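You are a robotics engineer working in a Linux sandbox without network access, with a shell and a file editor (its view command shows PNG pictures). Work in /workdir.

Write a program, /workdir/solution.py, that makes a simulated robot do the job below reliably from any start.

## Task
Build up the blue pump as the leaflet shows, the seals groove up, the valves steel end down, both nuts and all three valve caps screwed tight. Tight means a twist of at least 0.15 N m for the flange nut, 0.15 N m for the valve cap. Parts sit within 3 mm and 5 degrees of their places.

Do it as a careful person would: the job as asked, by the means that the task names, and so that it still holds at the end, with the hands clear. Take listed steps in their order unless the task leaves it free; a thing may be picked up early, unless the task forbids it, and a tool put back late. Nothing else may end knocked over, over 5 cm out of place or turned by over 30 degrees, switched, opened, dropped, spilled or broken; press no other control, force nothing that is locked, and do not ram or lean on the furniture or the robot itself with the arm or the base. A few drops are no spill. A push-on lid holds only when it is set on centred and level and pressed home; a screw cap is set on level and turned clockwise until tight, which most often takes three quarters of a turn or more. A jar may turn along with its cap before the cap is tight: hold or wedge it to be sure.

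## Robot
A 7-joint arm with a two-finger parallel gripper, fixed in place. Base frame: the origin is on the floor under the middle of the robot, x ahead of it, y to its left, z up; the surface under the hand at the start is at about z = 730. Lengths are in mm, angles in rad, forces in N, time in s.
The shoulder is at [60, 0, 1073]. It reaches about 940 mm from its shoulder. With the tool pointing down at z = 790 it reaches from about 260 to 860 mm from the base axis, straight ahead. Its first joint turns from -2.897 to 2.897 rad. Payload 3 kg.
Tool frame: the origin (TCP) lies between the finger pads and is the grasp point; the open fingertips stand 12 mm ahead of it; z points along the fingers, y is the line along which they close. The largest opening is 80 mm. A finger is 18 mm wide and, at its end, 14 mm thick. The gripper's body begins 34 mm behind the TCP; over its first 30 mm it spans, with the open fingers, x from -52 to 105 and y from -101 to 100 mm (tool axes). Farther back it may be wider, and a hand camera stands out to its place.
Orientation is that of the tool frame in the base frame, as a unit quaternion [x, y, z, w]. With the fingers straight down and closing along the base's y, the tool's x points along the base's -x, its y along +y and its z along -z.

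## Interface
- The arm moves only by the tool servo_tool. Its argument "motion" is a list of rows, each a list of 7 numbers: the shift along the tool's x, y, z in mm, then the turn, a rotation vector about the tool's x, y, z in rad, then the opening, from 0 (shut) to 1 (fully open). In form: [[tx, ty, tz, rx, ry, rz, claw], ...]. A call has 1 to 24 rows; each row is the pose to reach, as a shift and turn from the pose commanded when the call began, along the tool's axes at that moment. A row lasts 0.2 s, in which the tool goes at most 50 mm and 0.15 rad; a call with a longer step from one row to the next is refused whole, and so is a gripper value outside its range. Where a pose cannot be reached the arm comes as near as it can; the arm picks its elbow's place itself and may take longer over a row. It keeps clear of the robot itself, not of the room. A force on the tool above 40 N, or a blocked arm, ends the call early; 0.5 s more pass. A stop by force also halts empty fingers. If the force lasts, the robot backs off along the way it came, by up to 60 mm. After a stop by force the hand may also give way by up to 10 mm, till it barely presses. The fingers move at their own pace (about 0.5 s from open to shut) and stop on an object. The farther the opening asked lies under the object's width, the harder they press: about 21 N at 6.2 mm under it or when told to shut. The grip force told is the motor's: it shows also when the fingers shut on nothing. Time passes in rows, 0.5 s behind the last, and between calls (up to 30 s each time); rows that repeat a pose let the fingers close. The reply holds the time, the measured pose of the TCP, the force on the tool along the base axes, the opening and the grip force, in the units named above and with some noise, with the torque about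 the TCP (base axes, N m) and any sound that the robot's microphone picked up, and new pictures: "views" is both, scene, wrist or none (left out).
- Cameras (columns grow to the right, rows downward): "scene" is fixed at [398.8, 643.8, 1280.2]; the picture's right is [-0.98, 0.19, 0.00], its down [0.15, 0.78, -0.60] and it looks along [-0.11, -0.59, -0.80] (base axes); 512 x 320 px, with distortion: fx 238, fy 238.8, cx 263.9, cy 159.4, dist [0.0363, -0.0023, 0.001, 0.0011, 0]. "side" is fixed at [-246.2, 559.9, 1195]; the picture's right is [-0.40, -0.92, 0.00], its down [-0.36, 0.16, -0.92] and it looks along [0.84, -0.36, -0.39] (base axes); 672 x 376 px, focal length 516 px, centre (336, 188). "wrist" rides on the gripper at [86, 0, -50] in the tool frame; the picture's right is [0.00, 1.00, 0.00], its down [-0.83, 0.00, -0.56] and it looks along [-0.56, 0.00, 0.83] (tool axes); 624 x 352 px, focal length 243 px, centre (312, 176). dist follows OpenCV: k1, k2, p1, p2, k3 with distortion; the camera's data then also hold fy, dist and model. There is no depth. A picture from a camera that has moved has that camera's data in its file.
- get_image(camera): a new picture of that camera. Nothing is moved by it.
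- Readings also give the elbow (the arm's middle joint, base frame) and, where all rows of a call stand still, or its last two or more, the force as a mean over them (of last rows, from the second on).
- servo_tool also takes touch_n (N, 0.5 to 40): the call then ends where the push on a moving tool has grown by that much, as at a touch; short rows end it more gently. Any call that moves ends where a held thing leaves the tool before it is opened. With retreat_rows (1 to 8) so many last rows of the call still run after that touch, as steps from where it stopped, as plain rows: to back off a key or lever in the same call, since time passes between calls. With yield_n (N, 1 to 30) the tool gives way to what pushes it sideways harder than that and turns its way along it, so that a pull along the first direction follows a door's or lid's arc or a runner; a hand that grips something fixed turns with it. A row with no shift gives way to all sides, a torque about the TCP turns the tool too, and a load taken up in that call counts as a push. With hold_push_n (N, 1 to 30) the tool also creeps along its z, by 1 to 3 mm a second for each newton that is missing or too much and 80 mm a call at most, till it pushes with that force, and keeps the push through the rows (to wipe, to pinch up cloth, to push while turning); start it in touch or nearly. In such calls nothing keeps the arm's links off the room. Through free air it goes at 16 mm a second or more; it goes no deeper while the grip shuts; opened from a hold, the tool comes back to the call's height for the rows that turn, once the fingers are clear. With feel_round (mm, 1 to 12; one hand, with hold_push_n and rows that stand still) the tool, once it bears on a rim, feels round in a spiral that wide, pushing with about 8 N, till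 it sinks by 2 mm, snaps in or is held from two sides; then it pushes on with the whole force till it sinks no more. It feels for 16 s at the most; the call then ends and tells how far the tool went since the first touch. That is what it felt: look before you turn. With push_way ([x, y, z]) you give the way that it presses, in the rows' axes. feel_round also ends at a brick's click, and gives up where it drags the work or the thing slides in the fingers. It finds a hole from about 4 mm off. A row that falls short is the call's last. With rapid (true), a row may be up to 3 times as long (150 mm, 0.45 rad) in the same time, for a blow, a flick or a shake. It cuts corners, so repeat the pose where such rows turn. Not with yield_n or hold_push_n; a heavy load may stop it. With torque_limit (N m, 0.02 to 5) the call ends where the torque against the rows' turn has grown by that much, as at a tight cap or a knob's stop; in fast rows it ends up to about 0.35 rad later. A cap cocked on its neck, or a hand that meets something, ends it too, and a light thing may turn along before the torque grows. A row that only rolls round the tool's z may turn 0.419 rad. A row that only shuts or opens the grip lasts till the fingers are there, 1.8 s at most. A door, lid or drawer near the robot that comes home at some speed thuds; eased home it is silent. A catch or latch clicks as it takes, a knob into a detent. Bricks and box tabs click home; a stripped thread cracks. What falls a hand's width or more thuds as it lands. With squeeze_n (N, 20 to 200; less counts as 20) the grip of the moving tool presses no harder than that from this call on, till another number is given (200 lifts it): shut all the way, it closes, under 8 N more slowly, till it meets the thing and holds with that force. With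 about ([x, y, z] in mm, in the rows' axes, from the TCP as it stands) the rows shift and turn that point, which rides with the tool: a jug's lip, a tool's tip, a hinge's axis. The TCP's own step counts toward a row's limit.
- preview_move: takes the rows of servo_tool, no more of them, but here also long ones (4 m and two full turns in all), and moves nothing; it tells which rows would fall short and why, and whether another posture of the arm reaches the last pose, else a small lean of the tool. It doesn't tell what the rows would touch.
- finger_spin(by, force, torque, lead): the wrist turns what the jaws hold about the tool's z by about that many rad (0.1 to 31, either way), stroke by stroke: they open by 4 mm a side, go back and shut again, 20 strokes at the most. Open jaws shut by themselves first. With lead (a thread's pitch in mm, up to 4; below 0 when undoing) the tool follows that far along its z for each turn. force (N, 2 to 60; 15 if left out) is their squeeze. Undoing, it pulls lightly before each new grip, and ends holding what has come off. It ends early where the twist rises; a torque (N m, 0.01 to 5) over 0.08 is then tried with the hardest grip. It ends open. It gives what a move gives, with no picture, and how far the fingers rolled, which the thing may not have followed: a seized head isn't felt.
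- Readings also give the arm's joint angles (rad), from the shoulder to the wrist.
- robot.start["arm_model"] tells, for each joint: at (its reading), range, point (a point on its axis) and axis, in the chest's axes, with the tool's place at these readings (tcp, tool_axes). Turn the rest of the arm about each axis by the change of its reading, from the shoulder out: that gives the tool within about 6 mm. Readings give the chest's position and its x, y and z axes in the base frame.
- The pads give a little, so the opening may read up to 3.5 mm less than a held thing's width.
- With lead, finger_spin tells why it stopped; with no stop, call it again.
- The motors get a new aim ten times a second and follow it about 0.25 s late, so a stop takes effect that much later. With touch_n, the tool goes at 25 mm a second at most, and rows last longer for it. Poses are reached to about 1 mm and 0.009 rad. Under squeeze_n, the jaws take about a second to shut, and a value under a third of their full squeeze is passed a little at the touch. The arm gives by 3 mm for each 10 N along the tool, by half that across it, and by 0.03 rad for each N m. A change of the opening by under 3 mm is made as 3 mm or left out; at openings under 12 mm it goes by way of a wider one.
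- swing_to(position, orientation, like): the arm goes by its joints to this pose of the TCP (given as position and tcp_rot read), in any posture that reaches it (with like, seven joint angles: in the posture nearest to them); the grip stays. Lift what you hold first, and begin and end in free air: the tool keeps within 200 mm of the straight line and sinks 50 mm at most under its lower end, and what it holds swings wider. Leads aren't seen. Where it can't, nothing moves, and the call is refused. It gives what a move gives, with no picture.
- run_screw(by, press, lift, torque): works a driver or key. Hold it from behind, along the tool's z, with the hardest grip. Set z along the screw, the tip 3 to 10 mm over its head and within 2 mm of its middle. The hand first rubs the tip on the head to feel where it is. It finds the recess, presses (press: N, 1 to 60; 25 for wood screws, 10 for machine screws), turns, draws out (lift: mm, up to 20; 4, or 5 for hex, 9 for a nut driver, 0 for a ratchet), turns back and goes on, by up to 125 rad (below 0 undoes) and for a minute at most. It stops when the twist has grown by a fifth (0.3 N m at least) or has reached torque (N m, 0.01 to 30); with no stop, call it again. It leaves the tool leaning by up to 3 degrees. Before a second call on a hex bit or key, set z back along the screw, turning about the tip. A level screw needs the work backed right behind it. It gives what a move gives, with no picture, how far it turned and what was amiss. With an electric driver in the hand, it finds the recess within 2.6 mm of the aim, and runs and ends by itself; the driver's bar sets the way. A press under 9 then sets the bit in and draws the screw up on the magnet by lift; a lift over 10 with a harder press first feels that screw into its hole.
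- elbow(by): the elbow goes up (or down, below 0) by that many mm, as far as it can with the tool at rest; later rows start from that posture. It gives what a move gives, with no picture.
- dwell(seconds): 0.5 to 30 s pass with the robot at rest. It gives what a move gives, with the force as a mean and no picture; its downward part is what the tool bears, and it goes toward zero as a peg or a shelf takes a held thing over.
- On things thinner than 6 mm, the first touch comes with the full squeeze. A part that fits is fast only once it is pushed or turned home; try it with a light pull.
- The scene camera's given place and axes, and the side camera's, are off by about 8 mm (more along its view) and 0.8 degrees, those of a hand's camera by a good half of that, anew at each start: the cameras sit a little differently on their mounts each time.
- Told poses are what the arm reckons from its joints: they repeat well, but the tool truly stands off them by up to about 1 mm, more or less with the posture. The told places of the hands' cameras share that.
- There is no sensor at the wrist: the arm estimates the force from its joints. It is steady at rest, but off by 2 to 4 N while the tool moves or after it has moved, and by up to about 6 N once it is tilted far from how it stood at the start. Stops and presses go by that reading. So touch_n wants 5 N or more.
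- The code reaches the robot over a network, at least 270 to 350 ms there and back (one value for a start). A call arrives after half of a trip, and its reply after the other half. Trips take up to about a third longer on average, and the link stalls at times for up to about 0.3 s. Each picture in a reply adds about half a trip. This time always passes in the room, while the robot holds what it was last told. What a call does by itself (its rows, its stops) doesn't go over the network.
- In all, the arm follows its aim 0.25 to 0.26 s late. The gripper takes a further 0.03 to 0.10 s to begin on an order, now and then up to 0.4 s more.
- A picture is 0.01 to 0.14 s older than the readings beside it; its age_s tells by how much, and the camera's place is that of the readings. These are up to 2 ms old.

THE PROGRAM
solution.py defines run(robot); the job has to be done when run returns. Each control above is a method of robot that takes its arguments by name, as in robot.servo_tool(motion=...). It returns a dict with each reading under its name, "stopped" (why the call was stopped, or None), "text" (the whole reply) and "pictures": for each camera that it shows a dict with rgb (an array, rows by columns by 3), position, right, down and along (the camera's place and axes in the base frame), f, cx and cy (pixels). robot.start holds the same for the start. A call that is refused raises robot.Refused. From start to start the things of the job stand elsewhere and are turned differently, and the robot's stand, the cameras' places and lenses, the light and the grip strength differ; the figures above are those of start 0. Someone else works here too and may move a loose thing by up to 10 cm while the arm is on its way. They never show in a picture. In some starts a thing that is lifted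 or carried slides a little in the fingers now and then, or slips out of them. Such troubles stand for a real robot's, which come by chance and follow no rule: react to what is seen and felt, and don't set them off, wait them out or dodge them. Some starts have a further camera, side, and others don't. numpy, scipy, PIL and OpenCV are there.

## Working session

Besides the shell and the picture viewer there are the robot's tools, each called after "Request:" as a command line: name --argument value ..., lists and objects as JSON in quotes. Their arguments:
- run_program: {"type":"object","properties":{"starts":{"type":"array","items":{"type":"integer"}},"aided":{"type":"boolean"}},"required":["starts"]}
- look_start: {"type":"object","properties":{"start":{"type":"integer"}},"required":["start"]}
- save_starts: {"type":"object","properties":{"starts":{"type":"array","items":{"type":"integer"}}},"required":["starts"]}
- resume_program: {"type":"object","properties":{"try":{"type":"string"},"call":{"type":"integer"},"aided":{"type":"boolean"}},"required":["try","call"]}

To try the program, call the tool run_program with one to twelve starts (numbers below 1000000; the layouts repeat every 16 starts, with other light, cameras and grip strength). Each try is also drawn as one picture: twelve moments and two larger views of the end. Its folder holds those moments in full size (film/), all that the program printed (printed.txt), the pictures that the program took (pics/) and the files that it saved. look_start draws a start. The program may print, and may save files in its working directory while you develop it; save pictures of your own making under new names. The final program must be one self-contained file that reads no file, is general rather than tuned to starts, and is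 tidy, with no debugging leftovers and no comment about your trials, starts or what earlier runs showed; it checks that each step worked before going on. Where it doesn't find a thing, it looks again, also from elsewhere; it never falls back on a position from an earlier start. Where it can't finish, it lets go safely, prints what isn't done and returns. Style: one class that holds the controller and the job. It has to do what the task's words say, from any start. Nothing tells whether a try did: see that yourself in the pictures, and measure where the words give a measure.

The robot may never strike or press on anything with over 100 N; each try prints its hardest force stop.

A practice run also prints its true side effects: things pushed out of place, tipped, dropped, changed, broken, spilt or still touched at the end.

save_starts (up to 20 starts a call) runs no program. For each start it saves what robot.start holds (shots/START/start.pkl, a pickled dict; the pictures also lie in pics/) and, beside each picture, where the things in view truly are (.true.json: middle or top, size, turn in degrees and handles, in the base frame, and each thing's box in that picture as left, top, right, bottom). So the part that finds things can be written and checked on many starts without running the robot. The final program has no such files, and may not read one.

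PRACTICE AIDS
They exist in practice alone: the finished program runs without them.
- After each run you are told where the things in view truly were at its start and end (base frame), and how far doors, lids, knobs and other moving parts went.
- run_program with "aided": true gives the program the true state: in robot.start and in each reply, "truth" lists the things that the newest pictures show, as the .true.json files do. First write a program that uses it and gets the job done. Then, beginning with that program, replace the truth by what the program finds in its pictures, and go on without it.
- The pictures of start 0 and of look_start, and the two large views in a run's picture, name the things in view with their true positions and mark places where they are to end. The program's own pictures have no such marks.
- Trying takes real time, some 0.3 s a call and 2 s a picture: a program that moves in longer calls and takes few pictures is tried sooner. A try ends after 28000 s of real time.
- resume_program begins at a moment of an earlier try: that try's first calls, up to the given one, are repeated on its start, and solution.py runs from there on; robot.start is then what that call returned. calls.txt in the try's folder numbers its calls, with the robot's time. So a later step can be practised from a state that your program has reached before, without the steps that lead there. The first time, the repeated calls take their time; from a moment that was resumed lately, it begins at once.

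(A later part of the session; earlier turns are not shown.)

```bash
cd /workdir; cat > lib0.py <<'EOF'
import numpy as np, math
from scipy.spatial.transform import Rotation as Rot
def down(yaw=0.0,pitch=0.0):
    # camera looks toward azimuth yaw; pitch>0 tilts the fingers forward
    R0=np.array([[-1,0,0],[0,1,0],[0,0,-1.]])
    return Rot.from_euler('z',yaw).as_matrix()@Rot.from_euler('y',-pitch).as_matrix()@R0
CAM=np.array([86,0,-50.])
class Arm:
    def __init__(s,robot):
        s.r=robot; s.last=robot.start
        s.p=np.array(robot.start['position'],float); s.R=Rot.from_quat(robot.start['tcp_rot']).as_matrix(); s.claw=1.0
    def sync(s):
        s.p=np.array(s.last['position'],float); s.R=Rot.from_quat(s.last['tcp_rot']).as_matrix()
    def move(s,p,R=None,claw=None,step=40,hold=1,views='none',**kw):
        R=s.R if R is None else R
        if claw is not None: s.claw=claw
        p=np.array(p,float)
        while True:
            d=s.R.T@(p-s.p); w=Rot.from_matrix(s.R.T@R).as_rotvec()
            n=max(1,math.ceil(np.linalg.norm(d)/step),math.ceil(np.linalg.norm(w)/0.13))
            m=min(n,24-hold)
            rows=[[*(d*k/n),*(w*k/n),s.claw] for k in range(1,m+1)]
            if m==n: rows+= [rows[-1]]*hold
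            rows=[[float(x) for x in r] for r in rows]
            s.last=s.r.servo_tool(motion=rows,views=views if m==n else 'none',**kw)
            if s.last['stopped']:
                print('stopped',s.last['stopped']); s.sync(); return s.last
            s.p=s.p+s.R@(d*m/n); s.R=s.R@Rot.from_rotvec(w*m/n).as_matrix()
            if m==n: return s.last
    def look(s,target,dist,yaw=0,pitch=0):
        R=down(yaw,pitch); a=R@np.array([-0.56,0,0.83])
        c=np.array(target)-a*dist
        r=s.move(c-R@CAM,R,views='wrist',hold=2)
        print('look',np.round(s.p,1),r['position'],r['tcp_rot'],r['joint angles'])
        return r
EOF
cat lib0.py > solution.py; cat >> solution.py <<'EOF'
def run(robot):
    a=Arm(robot)
    n=np.array([0.46,0,0.89])
    c=np.array([770,-115,865.])
    r=a.look(c+n*40,260,0,0.5); print(r['text']); print(r.keys())
    for v in (105,30,-50):
        for y in (40,-60,-160,-260):
            a.look(c+n*v+[0,y+115,0],135,0,0.5)
    a.move([550,-100,1050],down())
    a.look([505,-60,800],200,0,-0.3)
    a.look([505,-60,800],200,0,-0.6)
    a.look([505,-60,800],200,0,0.2)
    a.move([450,-100,1000],down())
    a.look([366,-81,770],180,0,-0.6)
    a.move([450,150,950],down())
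    a.look([429,161,734],140,0,-0.3)
    a.look([340,170,734],140,0,-0.3)
EOF
```

```text
(no output)
```

Request:
run_program --starts '[7]' --aided true

```text
start 7: the program ran to its end; ended at 51 s after 22 calls; force stops 0; side effects: none; picture: runs/003_start7/film.png
truly, at the start (base frame, mm): alloy pump head middle [366.0, -81.0, 755.0], turned -101.0 degrees; hollow dowel middle [657.0, -182.0, 736.0], turned -29.0 degrees; hollow dowel middle [479.0, 179.0, 736.0], turned 80.0 degrees; seal retainer middle [368.0, 172.0, 735.0], turned -3.0 degrees; cup seal middle [429.0, 161.0, 734.0], turned -139.0 degrees; cage valve middle [339.0, -262.0, 742.0], turned 15.0 degrees; seal retainer middle [312.0, 165.0, 735.0], turned 145.0 degrees; cup seal middle [594.0, -133.0, 734.0], turned -108.0 degrees; cage valve middle [490.0, -262.0, 742.0], turned 50.0 degrees; seal retainer middle [505.0, 103.0, 735.0], turned 130.0 degrees; cup seal middle [597.0, 229.0, 734.0], turned 106.0 degrees; cage valve middle [579.0, -84.0, 742.0], turned 38.0 degrees; flange nut middle [539.0, -340.0, 737.0], turned 16.0 degrees; flange nut middle [651.0, -126.0, 737.0], turned -61.0 degrees; valve cap middle [284.0, -113.0, 739.0], turned -77.0 degrees; valve cap middle [391.0, -308.0, 739.0], turned -57.0 degrees
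truly, at the end (base frame, mm): alloy pump head middle [366.0, -81.0, 755.0], turned -101.0 degrees; hollow dowel middle [657.0, -182.0, 736.0], turned -29.0 degrees; hollow dowel middle [479.0, 179.0, 736.0], turned 80.0 degrees; seal retainer middle [368.0, 172.0, 735.0], turned -3.0 degrees; cup seal middle [429.0, 161.0, 734.0], turned -139.0 degrees; cage valve middle [339.0, -262.0, 742.0], turned 15.0 degrees; seal retainer middle [312.0, 165.0, 735.0], turned 145.0 degrees; cup seal middle [594.0, -133.0, 734.0], turned -108.0 degrees; cage valve middle [490.0, -262.0, 742.0], turned 50.0 degrees; seal retainer middle [505.0, 103.0, 735.0], turned 130.0 degrees; cup seal middle [597.0, 229.0, 734.0], turned 106.0 degrees; cage valve middle [579.0, -84.0, 742.0], turned 38.0 degrees; flange nut middle [539.0, -340.0, 737.0], turned 16.0 degrees; flange nut middle [651.0, -126.0, 737.0], turned -61.0 degrees; valve cap middle [284.0, -113.0, 739.0], turned -77.0 degrees; valve cap middle [391.0, -308.0, 739.0], turned -57.0 degrees
wrist_force', 'mean force', 'moment', 'gripper_width', 'grasp_force', 'joint angles', 'elbow', "joints allow a turn about the tool's z of", 'chest position', 'chest axes', 'truth', 'pictures'])
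look [ 797.7   40.  1017.9] [797.2, 40.2, 1017.3] [0.0, 0.969, 0.002, 0.247] [0.344, 0.452, -0.311, 1.789, 0.22, 0.429, -0.08]
look [ 797.7  -60.  1017.9] [797.5, -60.3, 1017.8] [0.0, 0.969, 0.002, 0.247] [0.148, 0.45, -0.25, 1.775, 0.316, 0.445, -0.302]
look [ 797.7 -160.  1017.9] [797.6, -160.0, 1017.7] [0.0, 0.969, 0.002, 0.247] [-0.005, 0.497, -0.243, 1.689, 0.435, 0.51, -0.524]
look [ 797.7 -260.  1017.9] [797.0, -259.7, 1017.6] [0.0, 0.969, 0.001, 0.247] [-0.183, 0.585, -0.211, 1.534, 0.492, 0.609, -0.679]
look [763.2  40.  951.1] [762.5, 40.2, 950.9] [0.0, 0.969, 0.002, 0.247] [0.353, 0.466, -0.288, 1.96, 0.297, 0.244, -0.143]
look [763.2 -60.  951.1] [762.8, -59.9, 951.3] [0.0, 0.969, 0.0, 0.247] [0.138, 0.463, -0.211, 1.944, 0.415, 0.264, -0.401]
look [ 763.2 -160.   951.1] [762.6, -160.3, 950.8] [0.0, 0.969, -0.001, 0.247] [-0.086, 0.497, -0.133, 1.866, 0.489, 0.325, -0.616]
look [ 763.2 -260.   951.1] [762.6, -260.3, 951.5] [0.0, 0.969, -0.001, 0.247] [-0.269, 0.572, -0.096, 1.719, 0.527, 0.426, -0.773]
look [726.4  40.  879.9] [725.7, 39.6, 879.9] [0.0, 0.969, 0.0, 0.247] [0.337, 0.529, -0.222, 2.079, 0.49, 0.058, -0.307]
look [726.4 -60.  879.9] [726.2, -60.5, 879.8] [0.0, 0.969, -0.001, 0.247] [0.012, 0.515, -0.047, 2.068, 0.513, 0.068, -0.527]
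look [ 726.4 -160.   879.9] [725.6, -160.1, 879.6] [0.0, 0.969, -0.001, 0.247] [-0.227, 0.546, 0.04, 1.993, 0.576, 0.133, -0.752]
look [ 726.4 -260.   879.9] [725.5, -259.9, 880.1] [0.0, 0.969, -0.001, 0.247] [-0.417, 0.613, 0.075, 1.861, 0.567, 0.237, -0.892]
look [514.4 -60.  918.5] [513.7, -59.6, 918.5] [-0.001, 0.989, -0.002, -0.15] [-0.002, 0.12, -0.117, 2.304, -0.03, 1.018, -0.103]
look [549.  -60.  910.4] [548.5, -60.4, 910.4] [0.0, 0.955, -0.001, -0.297] [0.0, 0.401, -0.108, 1.922, -0.026, 1.419, -0.101]
look [456.5 -60.  908.5] [456.4, -60.2, 909.1] [0.0, 0.995, 0.001, 0.097] [-0.012, -0.18, -0.15, 2.843, 0.024, 0.284, -0.185]
look [409.9 -81.  860.4] [409.7, -81.3, 861.0] [0.001, 0.955, -0.001, -0.296] [-0.065, 0.173, -0.115, 2.438, -0.094, 1.126, -0.117]
look [455.8 161.  795. ] [454.8, 160.6, 794.9] [-0.002, 0.989, 0.001, -0.15] [0.178, 0.339, 0.171, 2.431, 0.075, 0.66, 0.278]
look [366.8 170.  795. ] [366.4, 169.1, 795.5] [-0.002, 0.989, 0.001, -0.15] [0.211, 0.199, 0.246, 2.686, 0.166, 0.538, 0.3]
```

```bash
cd /workdir; ls runs/003_start7 runs/003_start7/pics | head -80; head -30 runs/003_start7/printed.txt | cut -c1-600; cat runs/003_start7/calls.txt | head -5| cut -c1-300
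cat > mont.py <<'EOF'
import sys
from PIL import Image, ImageDraw
def mont(files,out,cols=3,scale=1,crop=None):
    ims=[Image.open(f).convert('RGB') for f in files]
    if crop: ims=[i.crop(crop) for i in ims]
    w,h=ims[0].size; w=int(w*scale);h=int(h*scale)
    rows=(len(ims)+cols-1)//cols
    M=Image.new('RGB',(w*cols,h*rows))
    for i,im in enumerate(ims):
        im=im.resize((w,h),Image.LANCZOS); ImageDraw.Draw(im).text((2,2),str(files[i]).split('/')[-1],fill=(255,255,0))
        M.paste(im,((i%cols)*w,(i//cols)*h))
    M.save(out)
if __name__=='__main__':
    mont(sys.argv[4:],sys.argv[1],int(sys.argv[2]),float(sys.argv[3]))
EOF
python3 -c "
from PIL import Image
import glob
f=sorted(glob.glob('runs/003_start7/pics/*wrist.png'))
Image.open(f[1]).rotate(180).resize((1872,1056),Image.LANCZOS).save('v/a.png')
print(f)"
```

```text
runs/003_start7:
calls.txt
film
film.png
pics
printed.txt
solution.py

runs/003_start7/pics:
000_scene.json
000_scene.png
000_side.json
000_side.png
000_wrist.json
000_wrist.png
001_wrist.json
001_wrist.png
002_wrist.json
002_wrist.png
003_wrist.json
003_wrist.png
005_wrist.json
005_wrist.png
006_wrist.json
006_wrist.png
007_wrist.json
007_wrist.png
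009_wrist.json
009_wrist.png
010_wrist.json
010_wrist.png
011_wrist.json
011_wrist.png
013_wrist.json
013_wrist.png
014_wrist.json
014_wrist.png
016_wrist.json
016_wrist.png
017_wrist.json
017_wrist.png
020_wrist.json
020_wrist.png
021_wrist.json
021_wrist.png
022_wrist.json
022_wrist.png
025_wrist.json
025_wrist.png
028_wrist.json
028_wrist.png
029_wrist.json
029_wrist.png
look [ 656.6 -115.  1017.5] [656.5, -115.0, 1017.2] [-0.001, 0.969, 0.002, 0.246] [0.157, 0.091, -0.332, 2.285, 0.387, 0.298, -0.511]
time_s: 2.2
position: [656.5, -115.0, 1017.2]
tcp_rot: [-0.001, 0.969, 0.002, 0.246]
wrist_force: [-0.9, -1.7, 1.0]
mean force: [-0.33, -1.43, 1.09]
moment: [-0.07, 0.05, 0.01]
gripper_width: 79.9
grasp_force: 0.1
joint angles: [0.157, 0.091, -0.332, 2.285, 0.387, 0.298, -0.511]
elbow: [169.1, -9.8, 1381.1]
joints allow a turn about the tool's z of: [2.618, -3.142]
chest position: [0.3, -0.0, 1073.0]
chest axes: [[1.0, 0.0, 0.0], [0.0, 1.0, 0.0], [0.0, 0.0, 1.0]]
dict_keys(['stopped', 'text', 'time_s', 'position', 'tcp_rot', 'wrist_force', 'mean force', 'moment', 'gripper_width', 'grasp_force', 'joint angles', 'elbow', "joints allow a turn about the tool's z of", 'chest position', 'chest axes', 'truth', 'pictures'])
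look [ 797.7   40.  1017.9] [797.2, 40.2, 1017.3] [0.0, 0.969, 0.002, 0.247] [0.344, 0.452, -0.311, 1.789, 0.22, 0.429, -0.08]
look [ 797.7  -60.  1017.9] [797.5, -60.3, 1017.8] [0.0, 0.969, 0.002, 0.247] [0.148, 0.45, -0.25, 1.775, 0.316, 0.445, -0.302]
look [ 797.7 -160.  1017.9] [797.6, -160.0, 1017.7] [0.0, 0.969, 0.002, 0.247] [-0.005, 0.497, -0.243, 1.689, 0.435, 0.51, -0.524]
look [ 797.7 -260.  1017.9] [797.0, -259.7, 1017.6] [0.0, 0.969, 0.001, 0.247] [-0.183, 0.585, -0.211, 1.534, 0.492, 0.609, -0.679]
look [763.2  40.  951.1] [762.5, 40.2, 950.9] [0.0, 0.969, 0.002, 0.247] [0.353, 0.466, -0.288, 1.96, 0.297, 0.244, -0.143]
look [763.2 -60.  951.1] [762.8, -59.9, 951.3] [0.0, 0.969, 0.0, 0.247] [0.138, 0.463, -0.211, 1.944, 0.415, 0.264, -0.401]
look [ 763.2 -160.   951.1] [762.6, -160.3, 950.8] [0.0, 0.969, -0.001, 0.247] [-0.086, 0.497, -0.133, 1.866, 0.489, 0.325, -0.616]
look [ 763.2 -260.   951.1] [762.6, -260.3, 951.5] [0.0, 0.969, -0.001, 0.247] [-0.269, 0.572, -0.096, 1.719, 0.527, 0.426, -0.773]
look [726.4  40.  879.9] [725.7, 39.6, 879.9] [0.0, 0.969, 0.0, 0.247] [0.337, 0.529, -0.222, 2.079, 0.49, 0.058, -0.307]
look [726.4 -60.  879.9] [726.2, -60.5, 879.8] [0.0, 0.969, -0.001, 0.247] [0.012, 0.515, -0.047, 2.068, 0.513, 0.068, -0.527]
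look [ 726.4 -160.   879.9] [725.6, -160.1, 879.6] [0.0, 0.969, -0.001, 0.247] [-0.227, 0.546, 0.04, 1.993, 0.576, 0.133, -0.752]
look [ 726.4 -260.   879.9] [725.5, -259.9, 880.1] [0.0, 0.969, -0.001, 0.247] [-0.417, 0.613, 0.075, 1.861, 0.567, 0.237, -0.892]
look [514.4 -60.  918.5] [513.7, -59.6, 918.5] [-0.001, 0.989, -0.002, -0.15] [-0.002, 0.12, -0.117, 2.304, -0.03, 1.018, -0.103]
look [549.  -60.  910.4] [548.5, -60.4, 910.4] [0.0, 0.955, -0.001, -0.297] [0.0, 0.401, -0.108, 1.922, -0.026, 1.419, -0.101]
look [456.5 -60.  908.5] [456.4, -60.2, 909.1] [0.0, 0.995, 0.001, 0.097] [-0.012, -0.18, -0.15, 2.843, 0.024, 0.284, -0.185]
1 2.2 s servo_tool
2 4.8 s servo_tool
3 6.9 s servo_tool
4 9.0 s servo_tool
5 11.0 s servo_tool
['runs/003_start7/pics/000_wrist.png', 'runs/003_start7/pics/001_wrist.png', 'runs/003_start7/pics/002_wrist.png', 'runs/003_start7/pics/003_wrist.png', 'runs/003_start7/pics/005_wrist.png', 'runs/003_start7/pics/006_wrist.png', 'runs/003_start7/pics/007_wrist.png', 'runs/003_start7/pics/009_wrist.png', 'runs/003_start7/pics/010_wrist.png', 'runs/003_start7/pics/011_wrist.png', 'runs/003_start7/pics/013_wrist.png', 'runs/003_start7/pics/014_wrist.png', 'runs/003_start7/pics/016_wrist.png', 'runs/003_start7/pics/017_wrist.png', 'runs/003_start7/pics/020_wrist.png', 'runs/003_start7/pics/021_wrist.png', 'runs/003_start7/pics/022_wrist.png', 'runs/003_start7/pics/025_wrist.png', 'runs/003_start7/pics/028_wrist.png', 'runs/003_start7/pics/029_wrist.png']
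```

View /workdir/v/a.png

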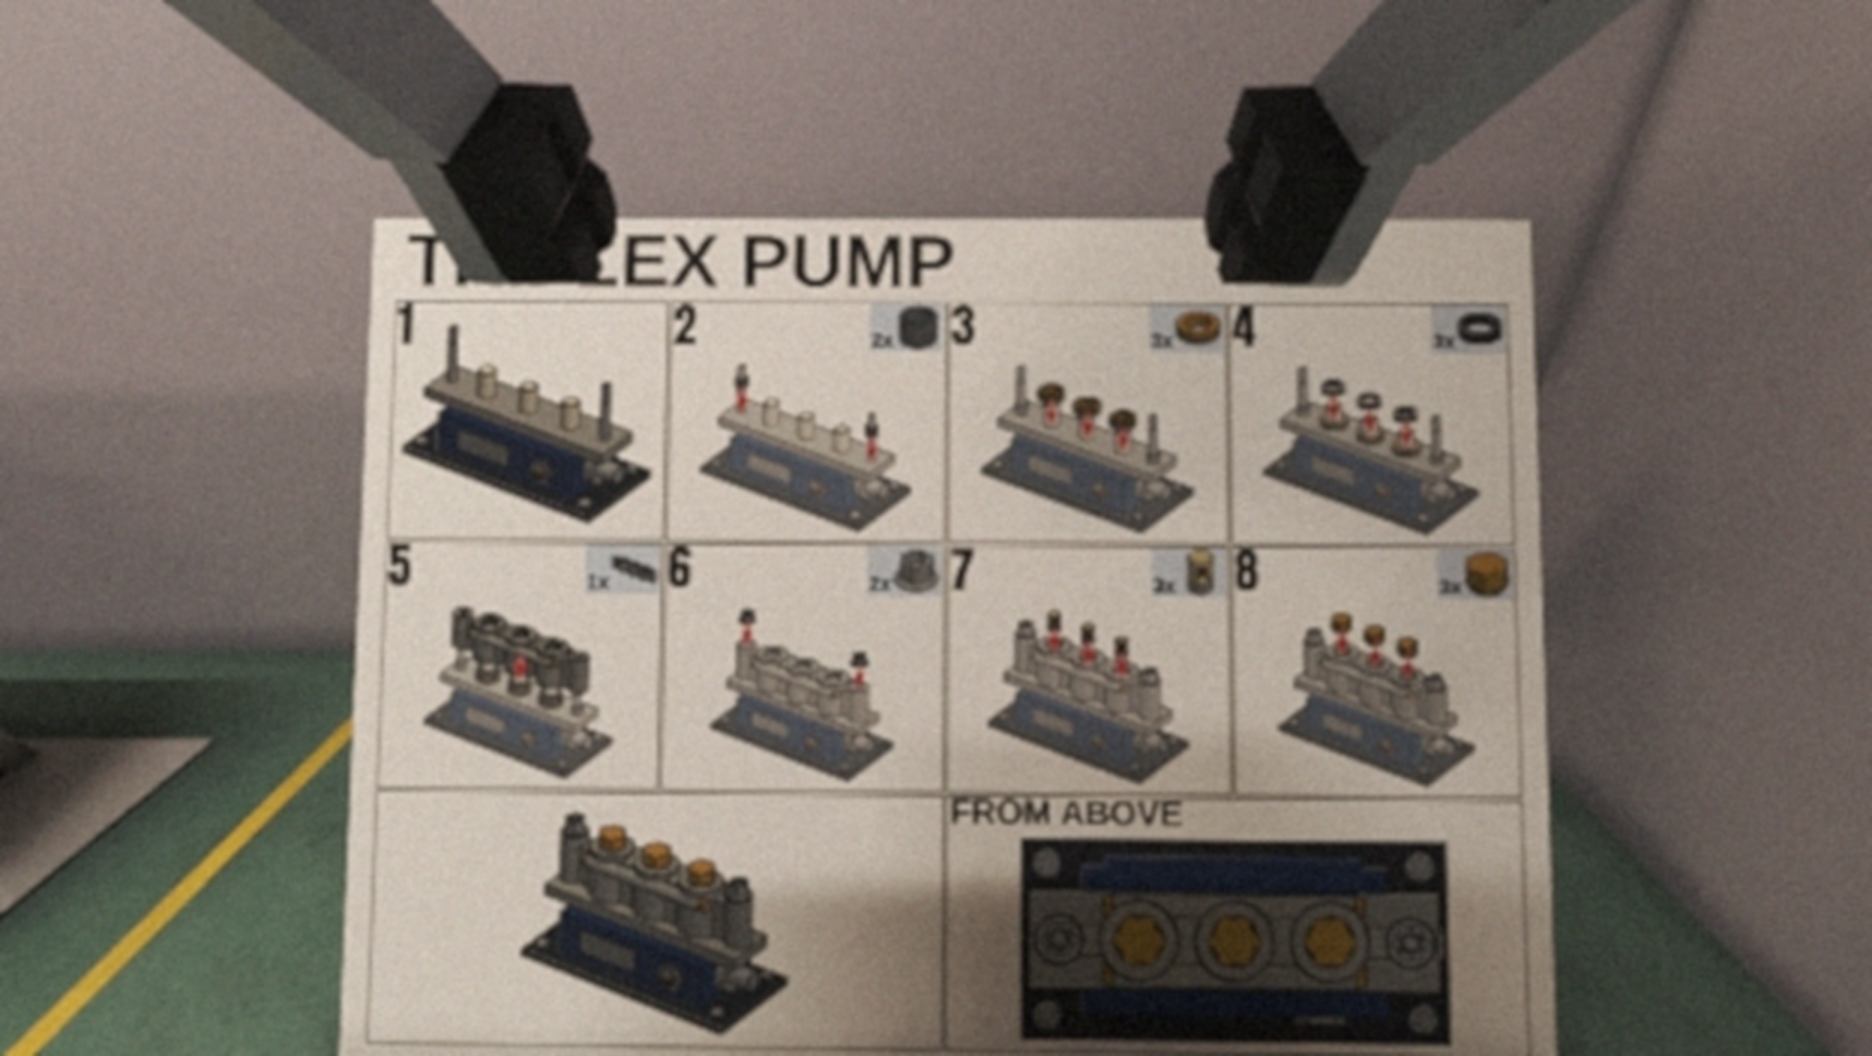

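```bash
cd /workdir; python3 -c "
from PIL import Image
P='runs/003_start7/pics/'
M=Image.new('RGB',(1872,1056))
for i,n in enumerate(['009','010','014','016']):
    M.paste(Image.open(P+n+'_wrist.png').rotate(180).resize((936,528),Image.LANCZOS),((i%2)*936,(i//2)*528))
M.save('v/a.png')
M=Image.new('RGB',(1872,1584))
for i,n in enumerate(['020','021','022','025','028','029']):
    M.paste(Image.open(P+n+'_wrist.png').rotate(180).resize((936,528),Image.LANCZOS),((i%2)*936,(i//2)*528))
M.save('v/b.png')
"
```

```text
(no output)
```

View /workdir/v/a.png

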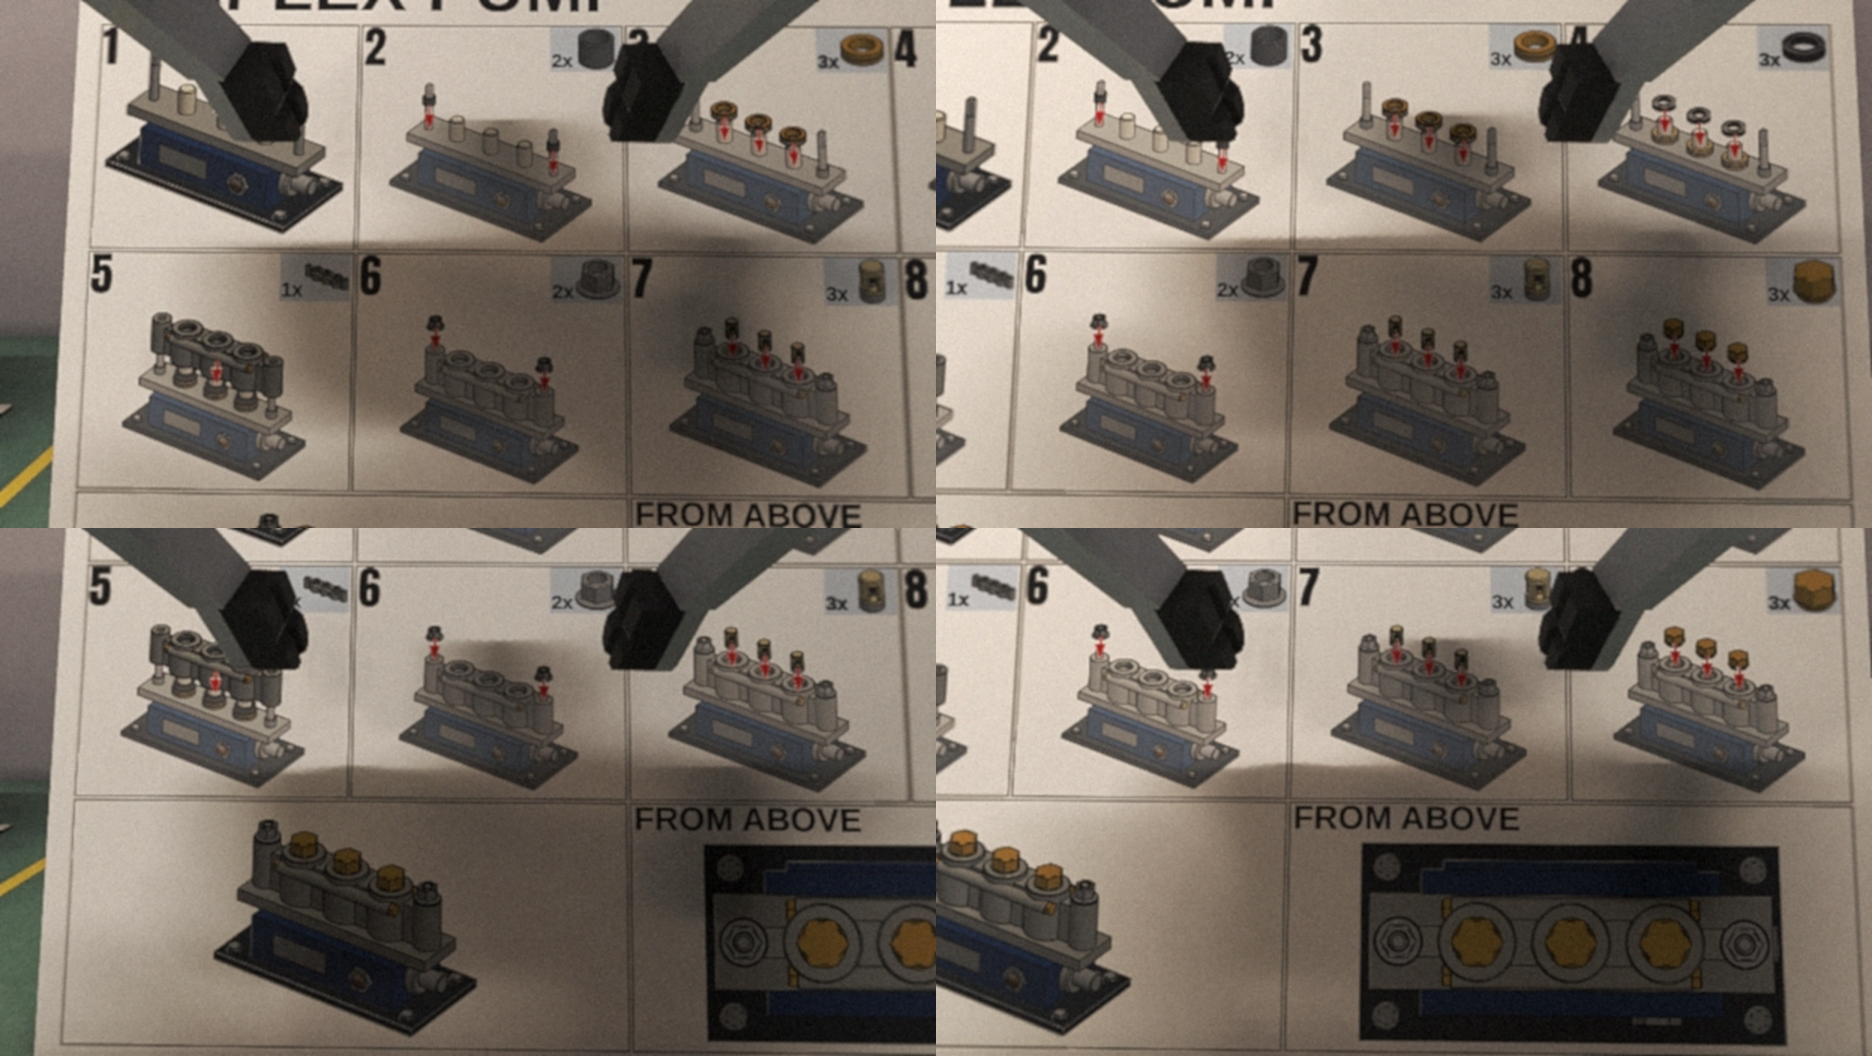

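View /workdir/v/b.png

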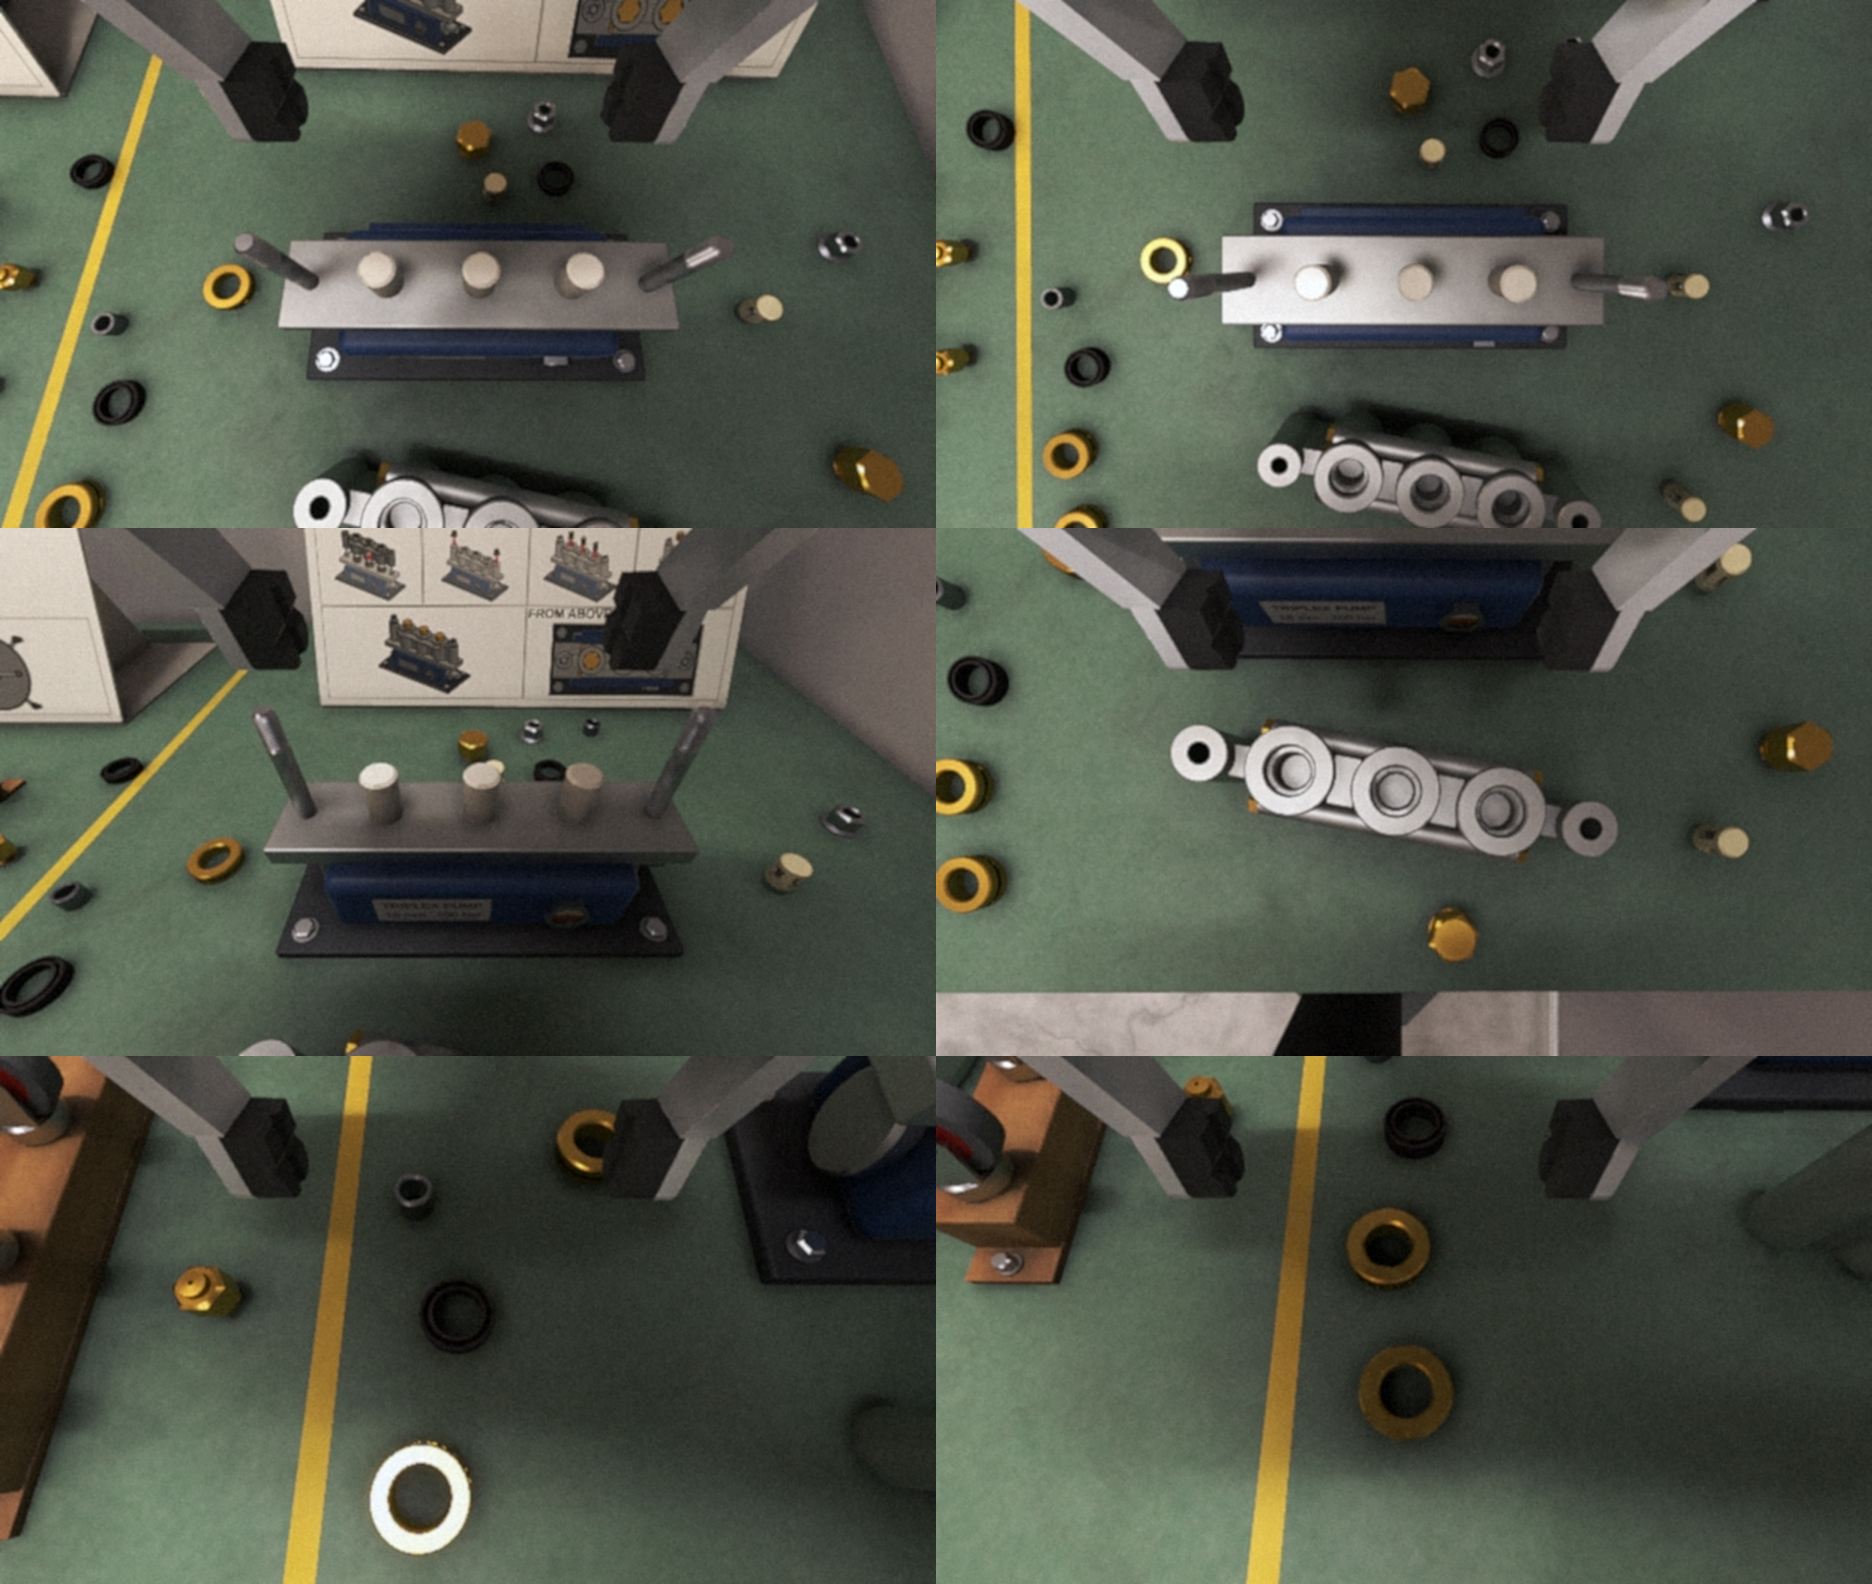

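View /workdir/runs/003_start7/film.png

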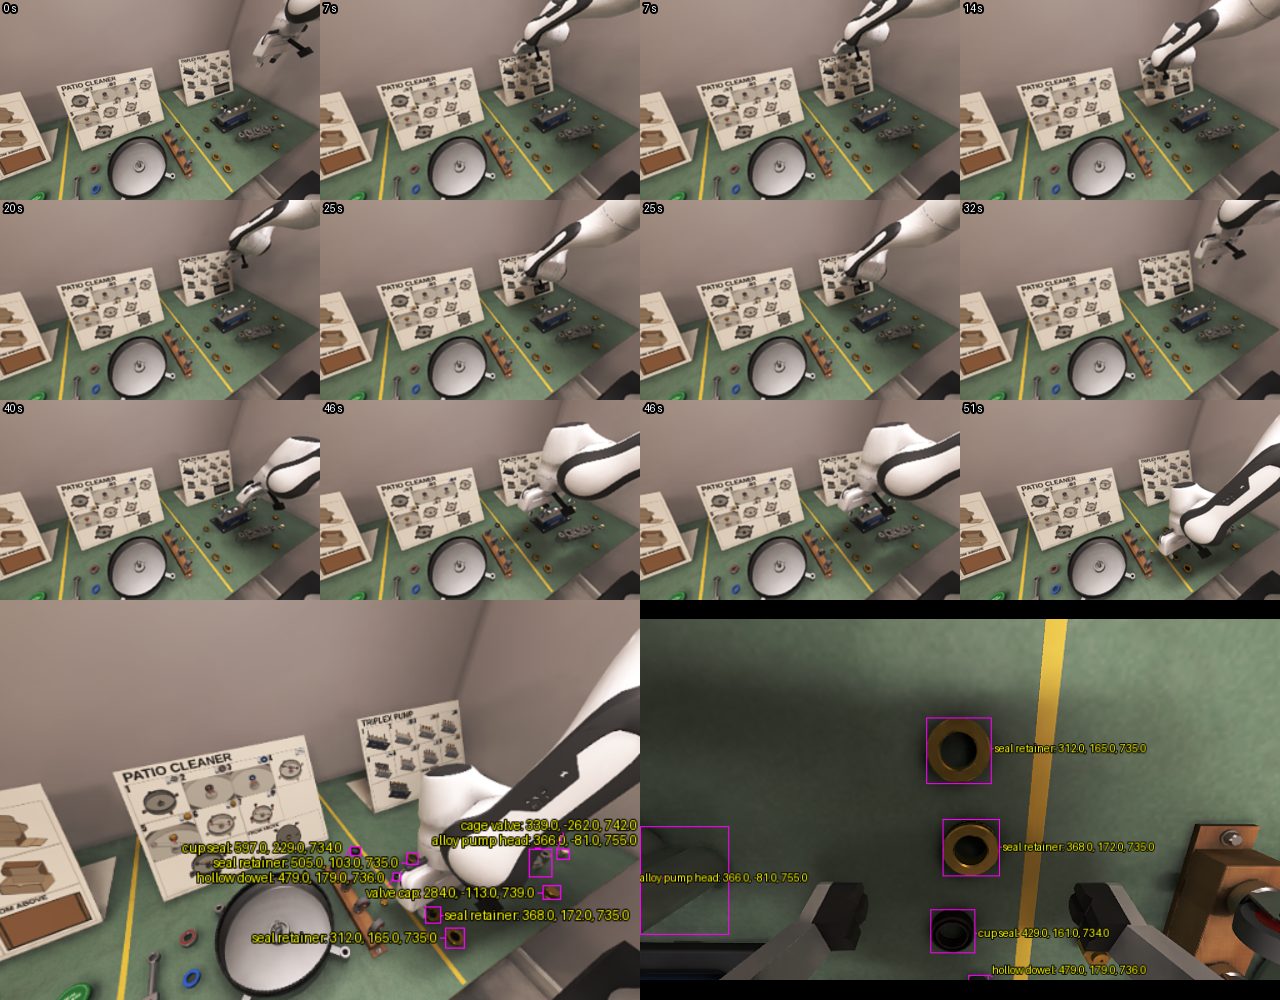

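```bash
cd /workdir; ls -la runs/003_start7/film; cat runs/003_start7/pics/02[0-5]_wrist.json; pip list 2>/dev/null; which gcc g++ cc
```

```text
total 2860
drwxr-xr-x 2 agent agent   4096 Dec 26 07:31 .
drwxr-xr-x 4 agent agent   4096 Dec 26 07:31 ..
-rw-r--r-- 1 agent agent 258690 Jan  1  1970 00_0s.png
-rw-r--r-- 1 agent agent 237595 Jan  1  1970 01_7s.png
-rw-r--r-- 1 agent agent 237595 Jan  1  1970 02_7s.png
-rw-r--r-- 1 agent agent 237640 Jan  1  1970 03_14s.png
-rw-r--r-- 1 agent agent 240029 Jan  1  1970 04_20s.png
-rw-r--r-- 1 agent agent 236963 Jan  1  1970 05_25s.png
-rw-r--r-- 1 agent agent 236963 Jan  1  1970 06_25s.png
-rw-r--r-- 1 agent agent 238569 Jan  1  1970 07_32s.png
-rw-r--r-- 1 agent agent 238281 Jan  1  1970 08_40s.png
-rw-r--r-- 1 agent agent 238114 Jan  1  1970 09_46s.png
-rw-r--r-- 1 agent agent 238114 Jan  1  1970 10_46s.png
-rw-r--r-- 1 agent agent 248361 Jan  1  1970 11_51s.png
{"position": [445.8, -59.7, 990.3], "right": [-0.0038, 1.0, -0.0029], "down": [0.9568, 0.0044, 0.2905], "along": [0.2906, -0.0017, -0.9568], "f": 243.4, "cx": 312.0, "cy": 176.0, "age_s": 0.043}{"position": [505.6, -60.3, 998.7], "right": [-0.0029, 1.0, -0.0028], "down": [1.0, 0.0028, -0.0063], "along": [-0.0063, -0.0028, -1.0], "f": 243.4, "cx": 312.0, "cy": 176.0, "age_s": 0.024}{"position": [361.4, -60.2, 940.0], "right": [-0.0, 1.0, 0.0029], "down": [0.7021, -0.0021, 0.7121], "along": [0.7121, 0.0021, -0.7021], "f": 243.4, "cx": 312.0, "cy": 176.0, "age_s": 0.041}{"position": [366.6, -81.1, 949.2], "right": [0.0005, 1.0, -0.0007], "down": [1.0, -0.0005, -0.0058], "along": [-0.0058, -0.0007, -1.0], "f": 243.4, "cx": 312.0, "cy": 176.0, "age_s": 0.039}which: no gcc in (/usr/local/sbin:/usr/local/bin:/usr/sbin:/usr/bin:/sbin:/bin)
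which: no g++ in (/usr/local/sbin:/usr/local/bin:/usr/sbin:/usr/bin:/sbin:/bin)
which: no cc in (/usr/local/sbin:/usr/local/bin:/usr/sbin:/usr/bin:/sbin:/bin)
```

```bash
cd /workdir; python3 mont.py v/a.png 4 0.95 $(for i in $(seq 0 15); do echo shots/$i/pics/000_scene.png; done)
```

```text
(no output)
```

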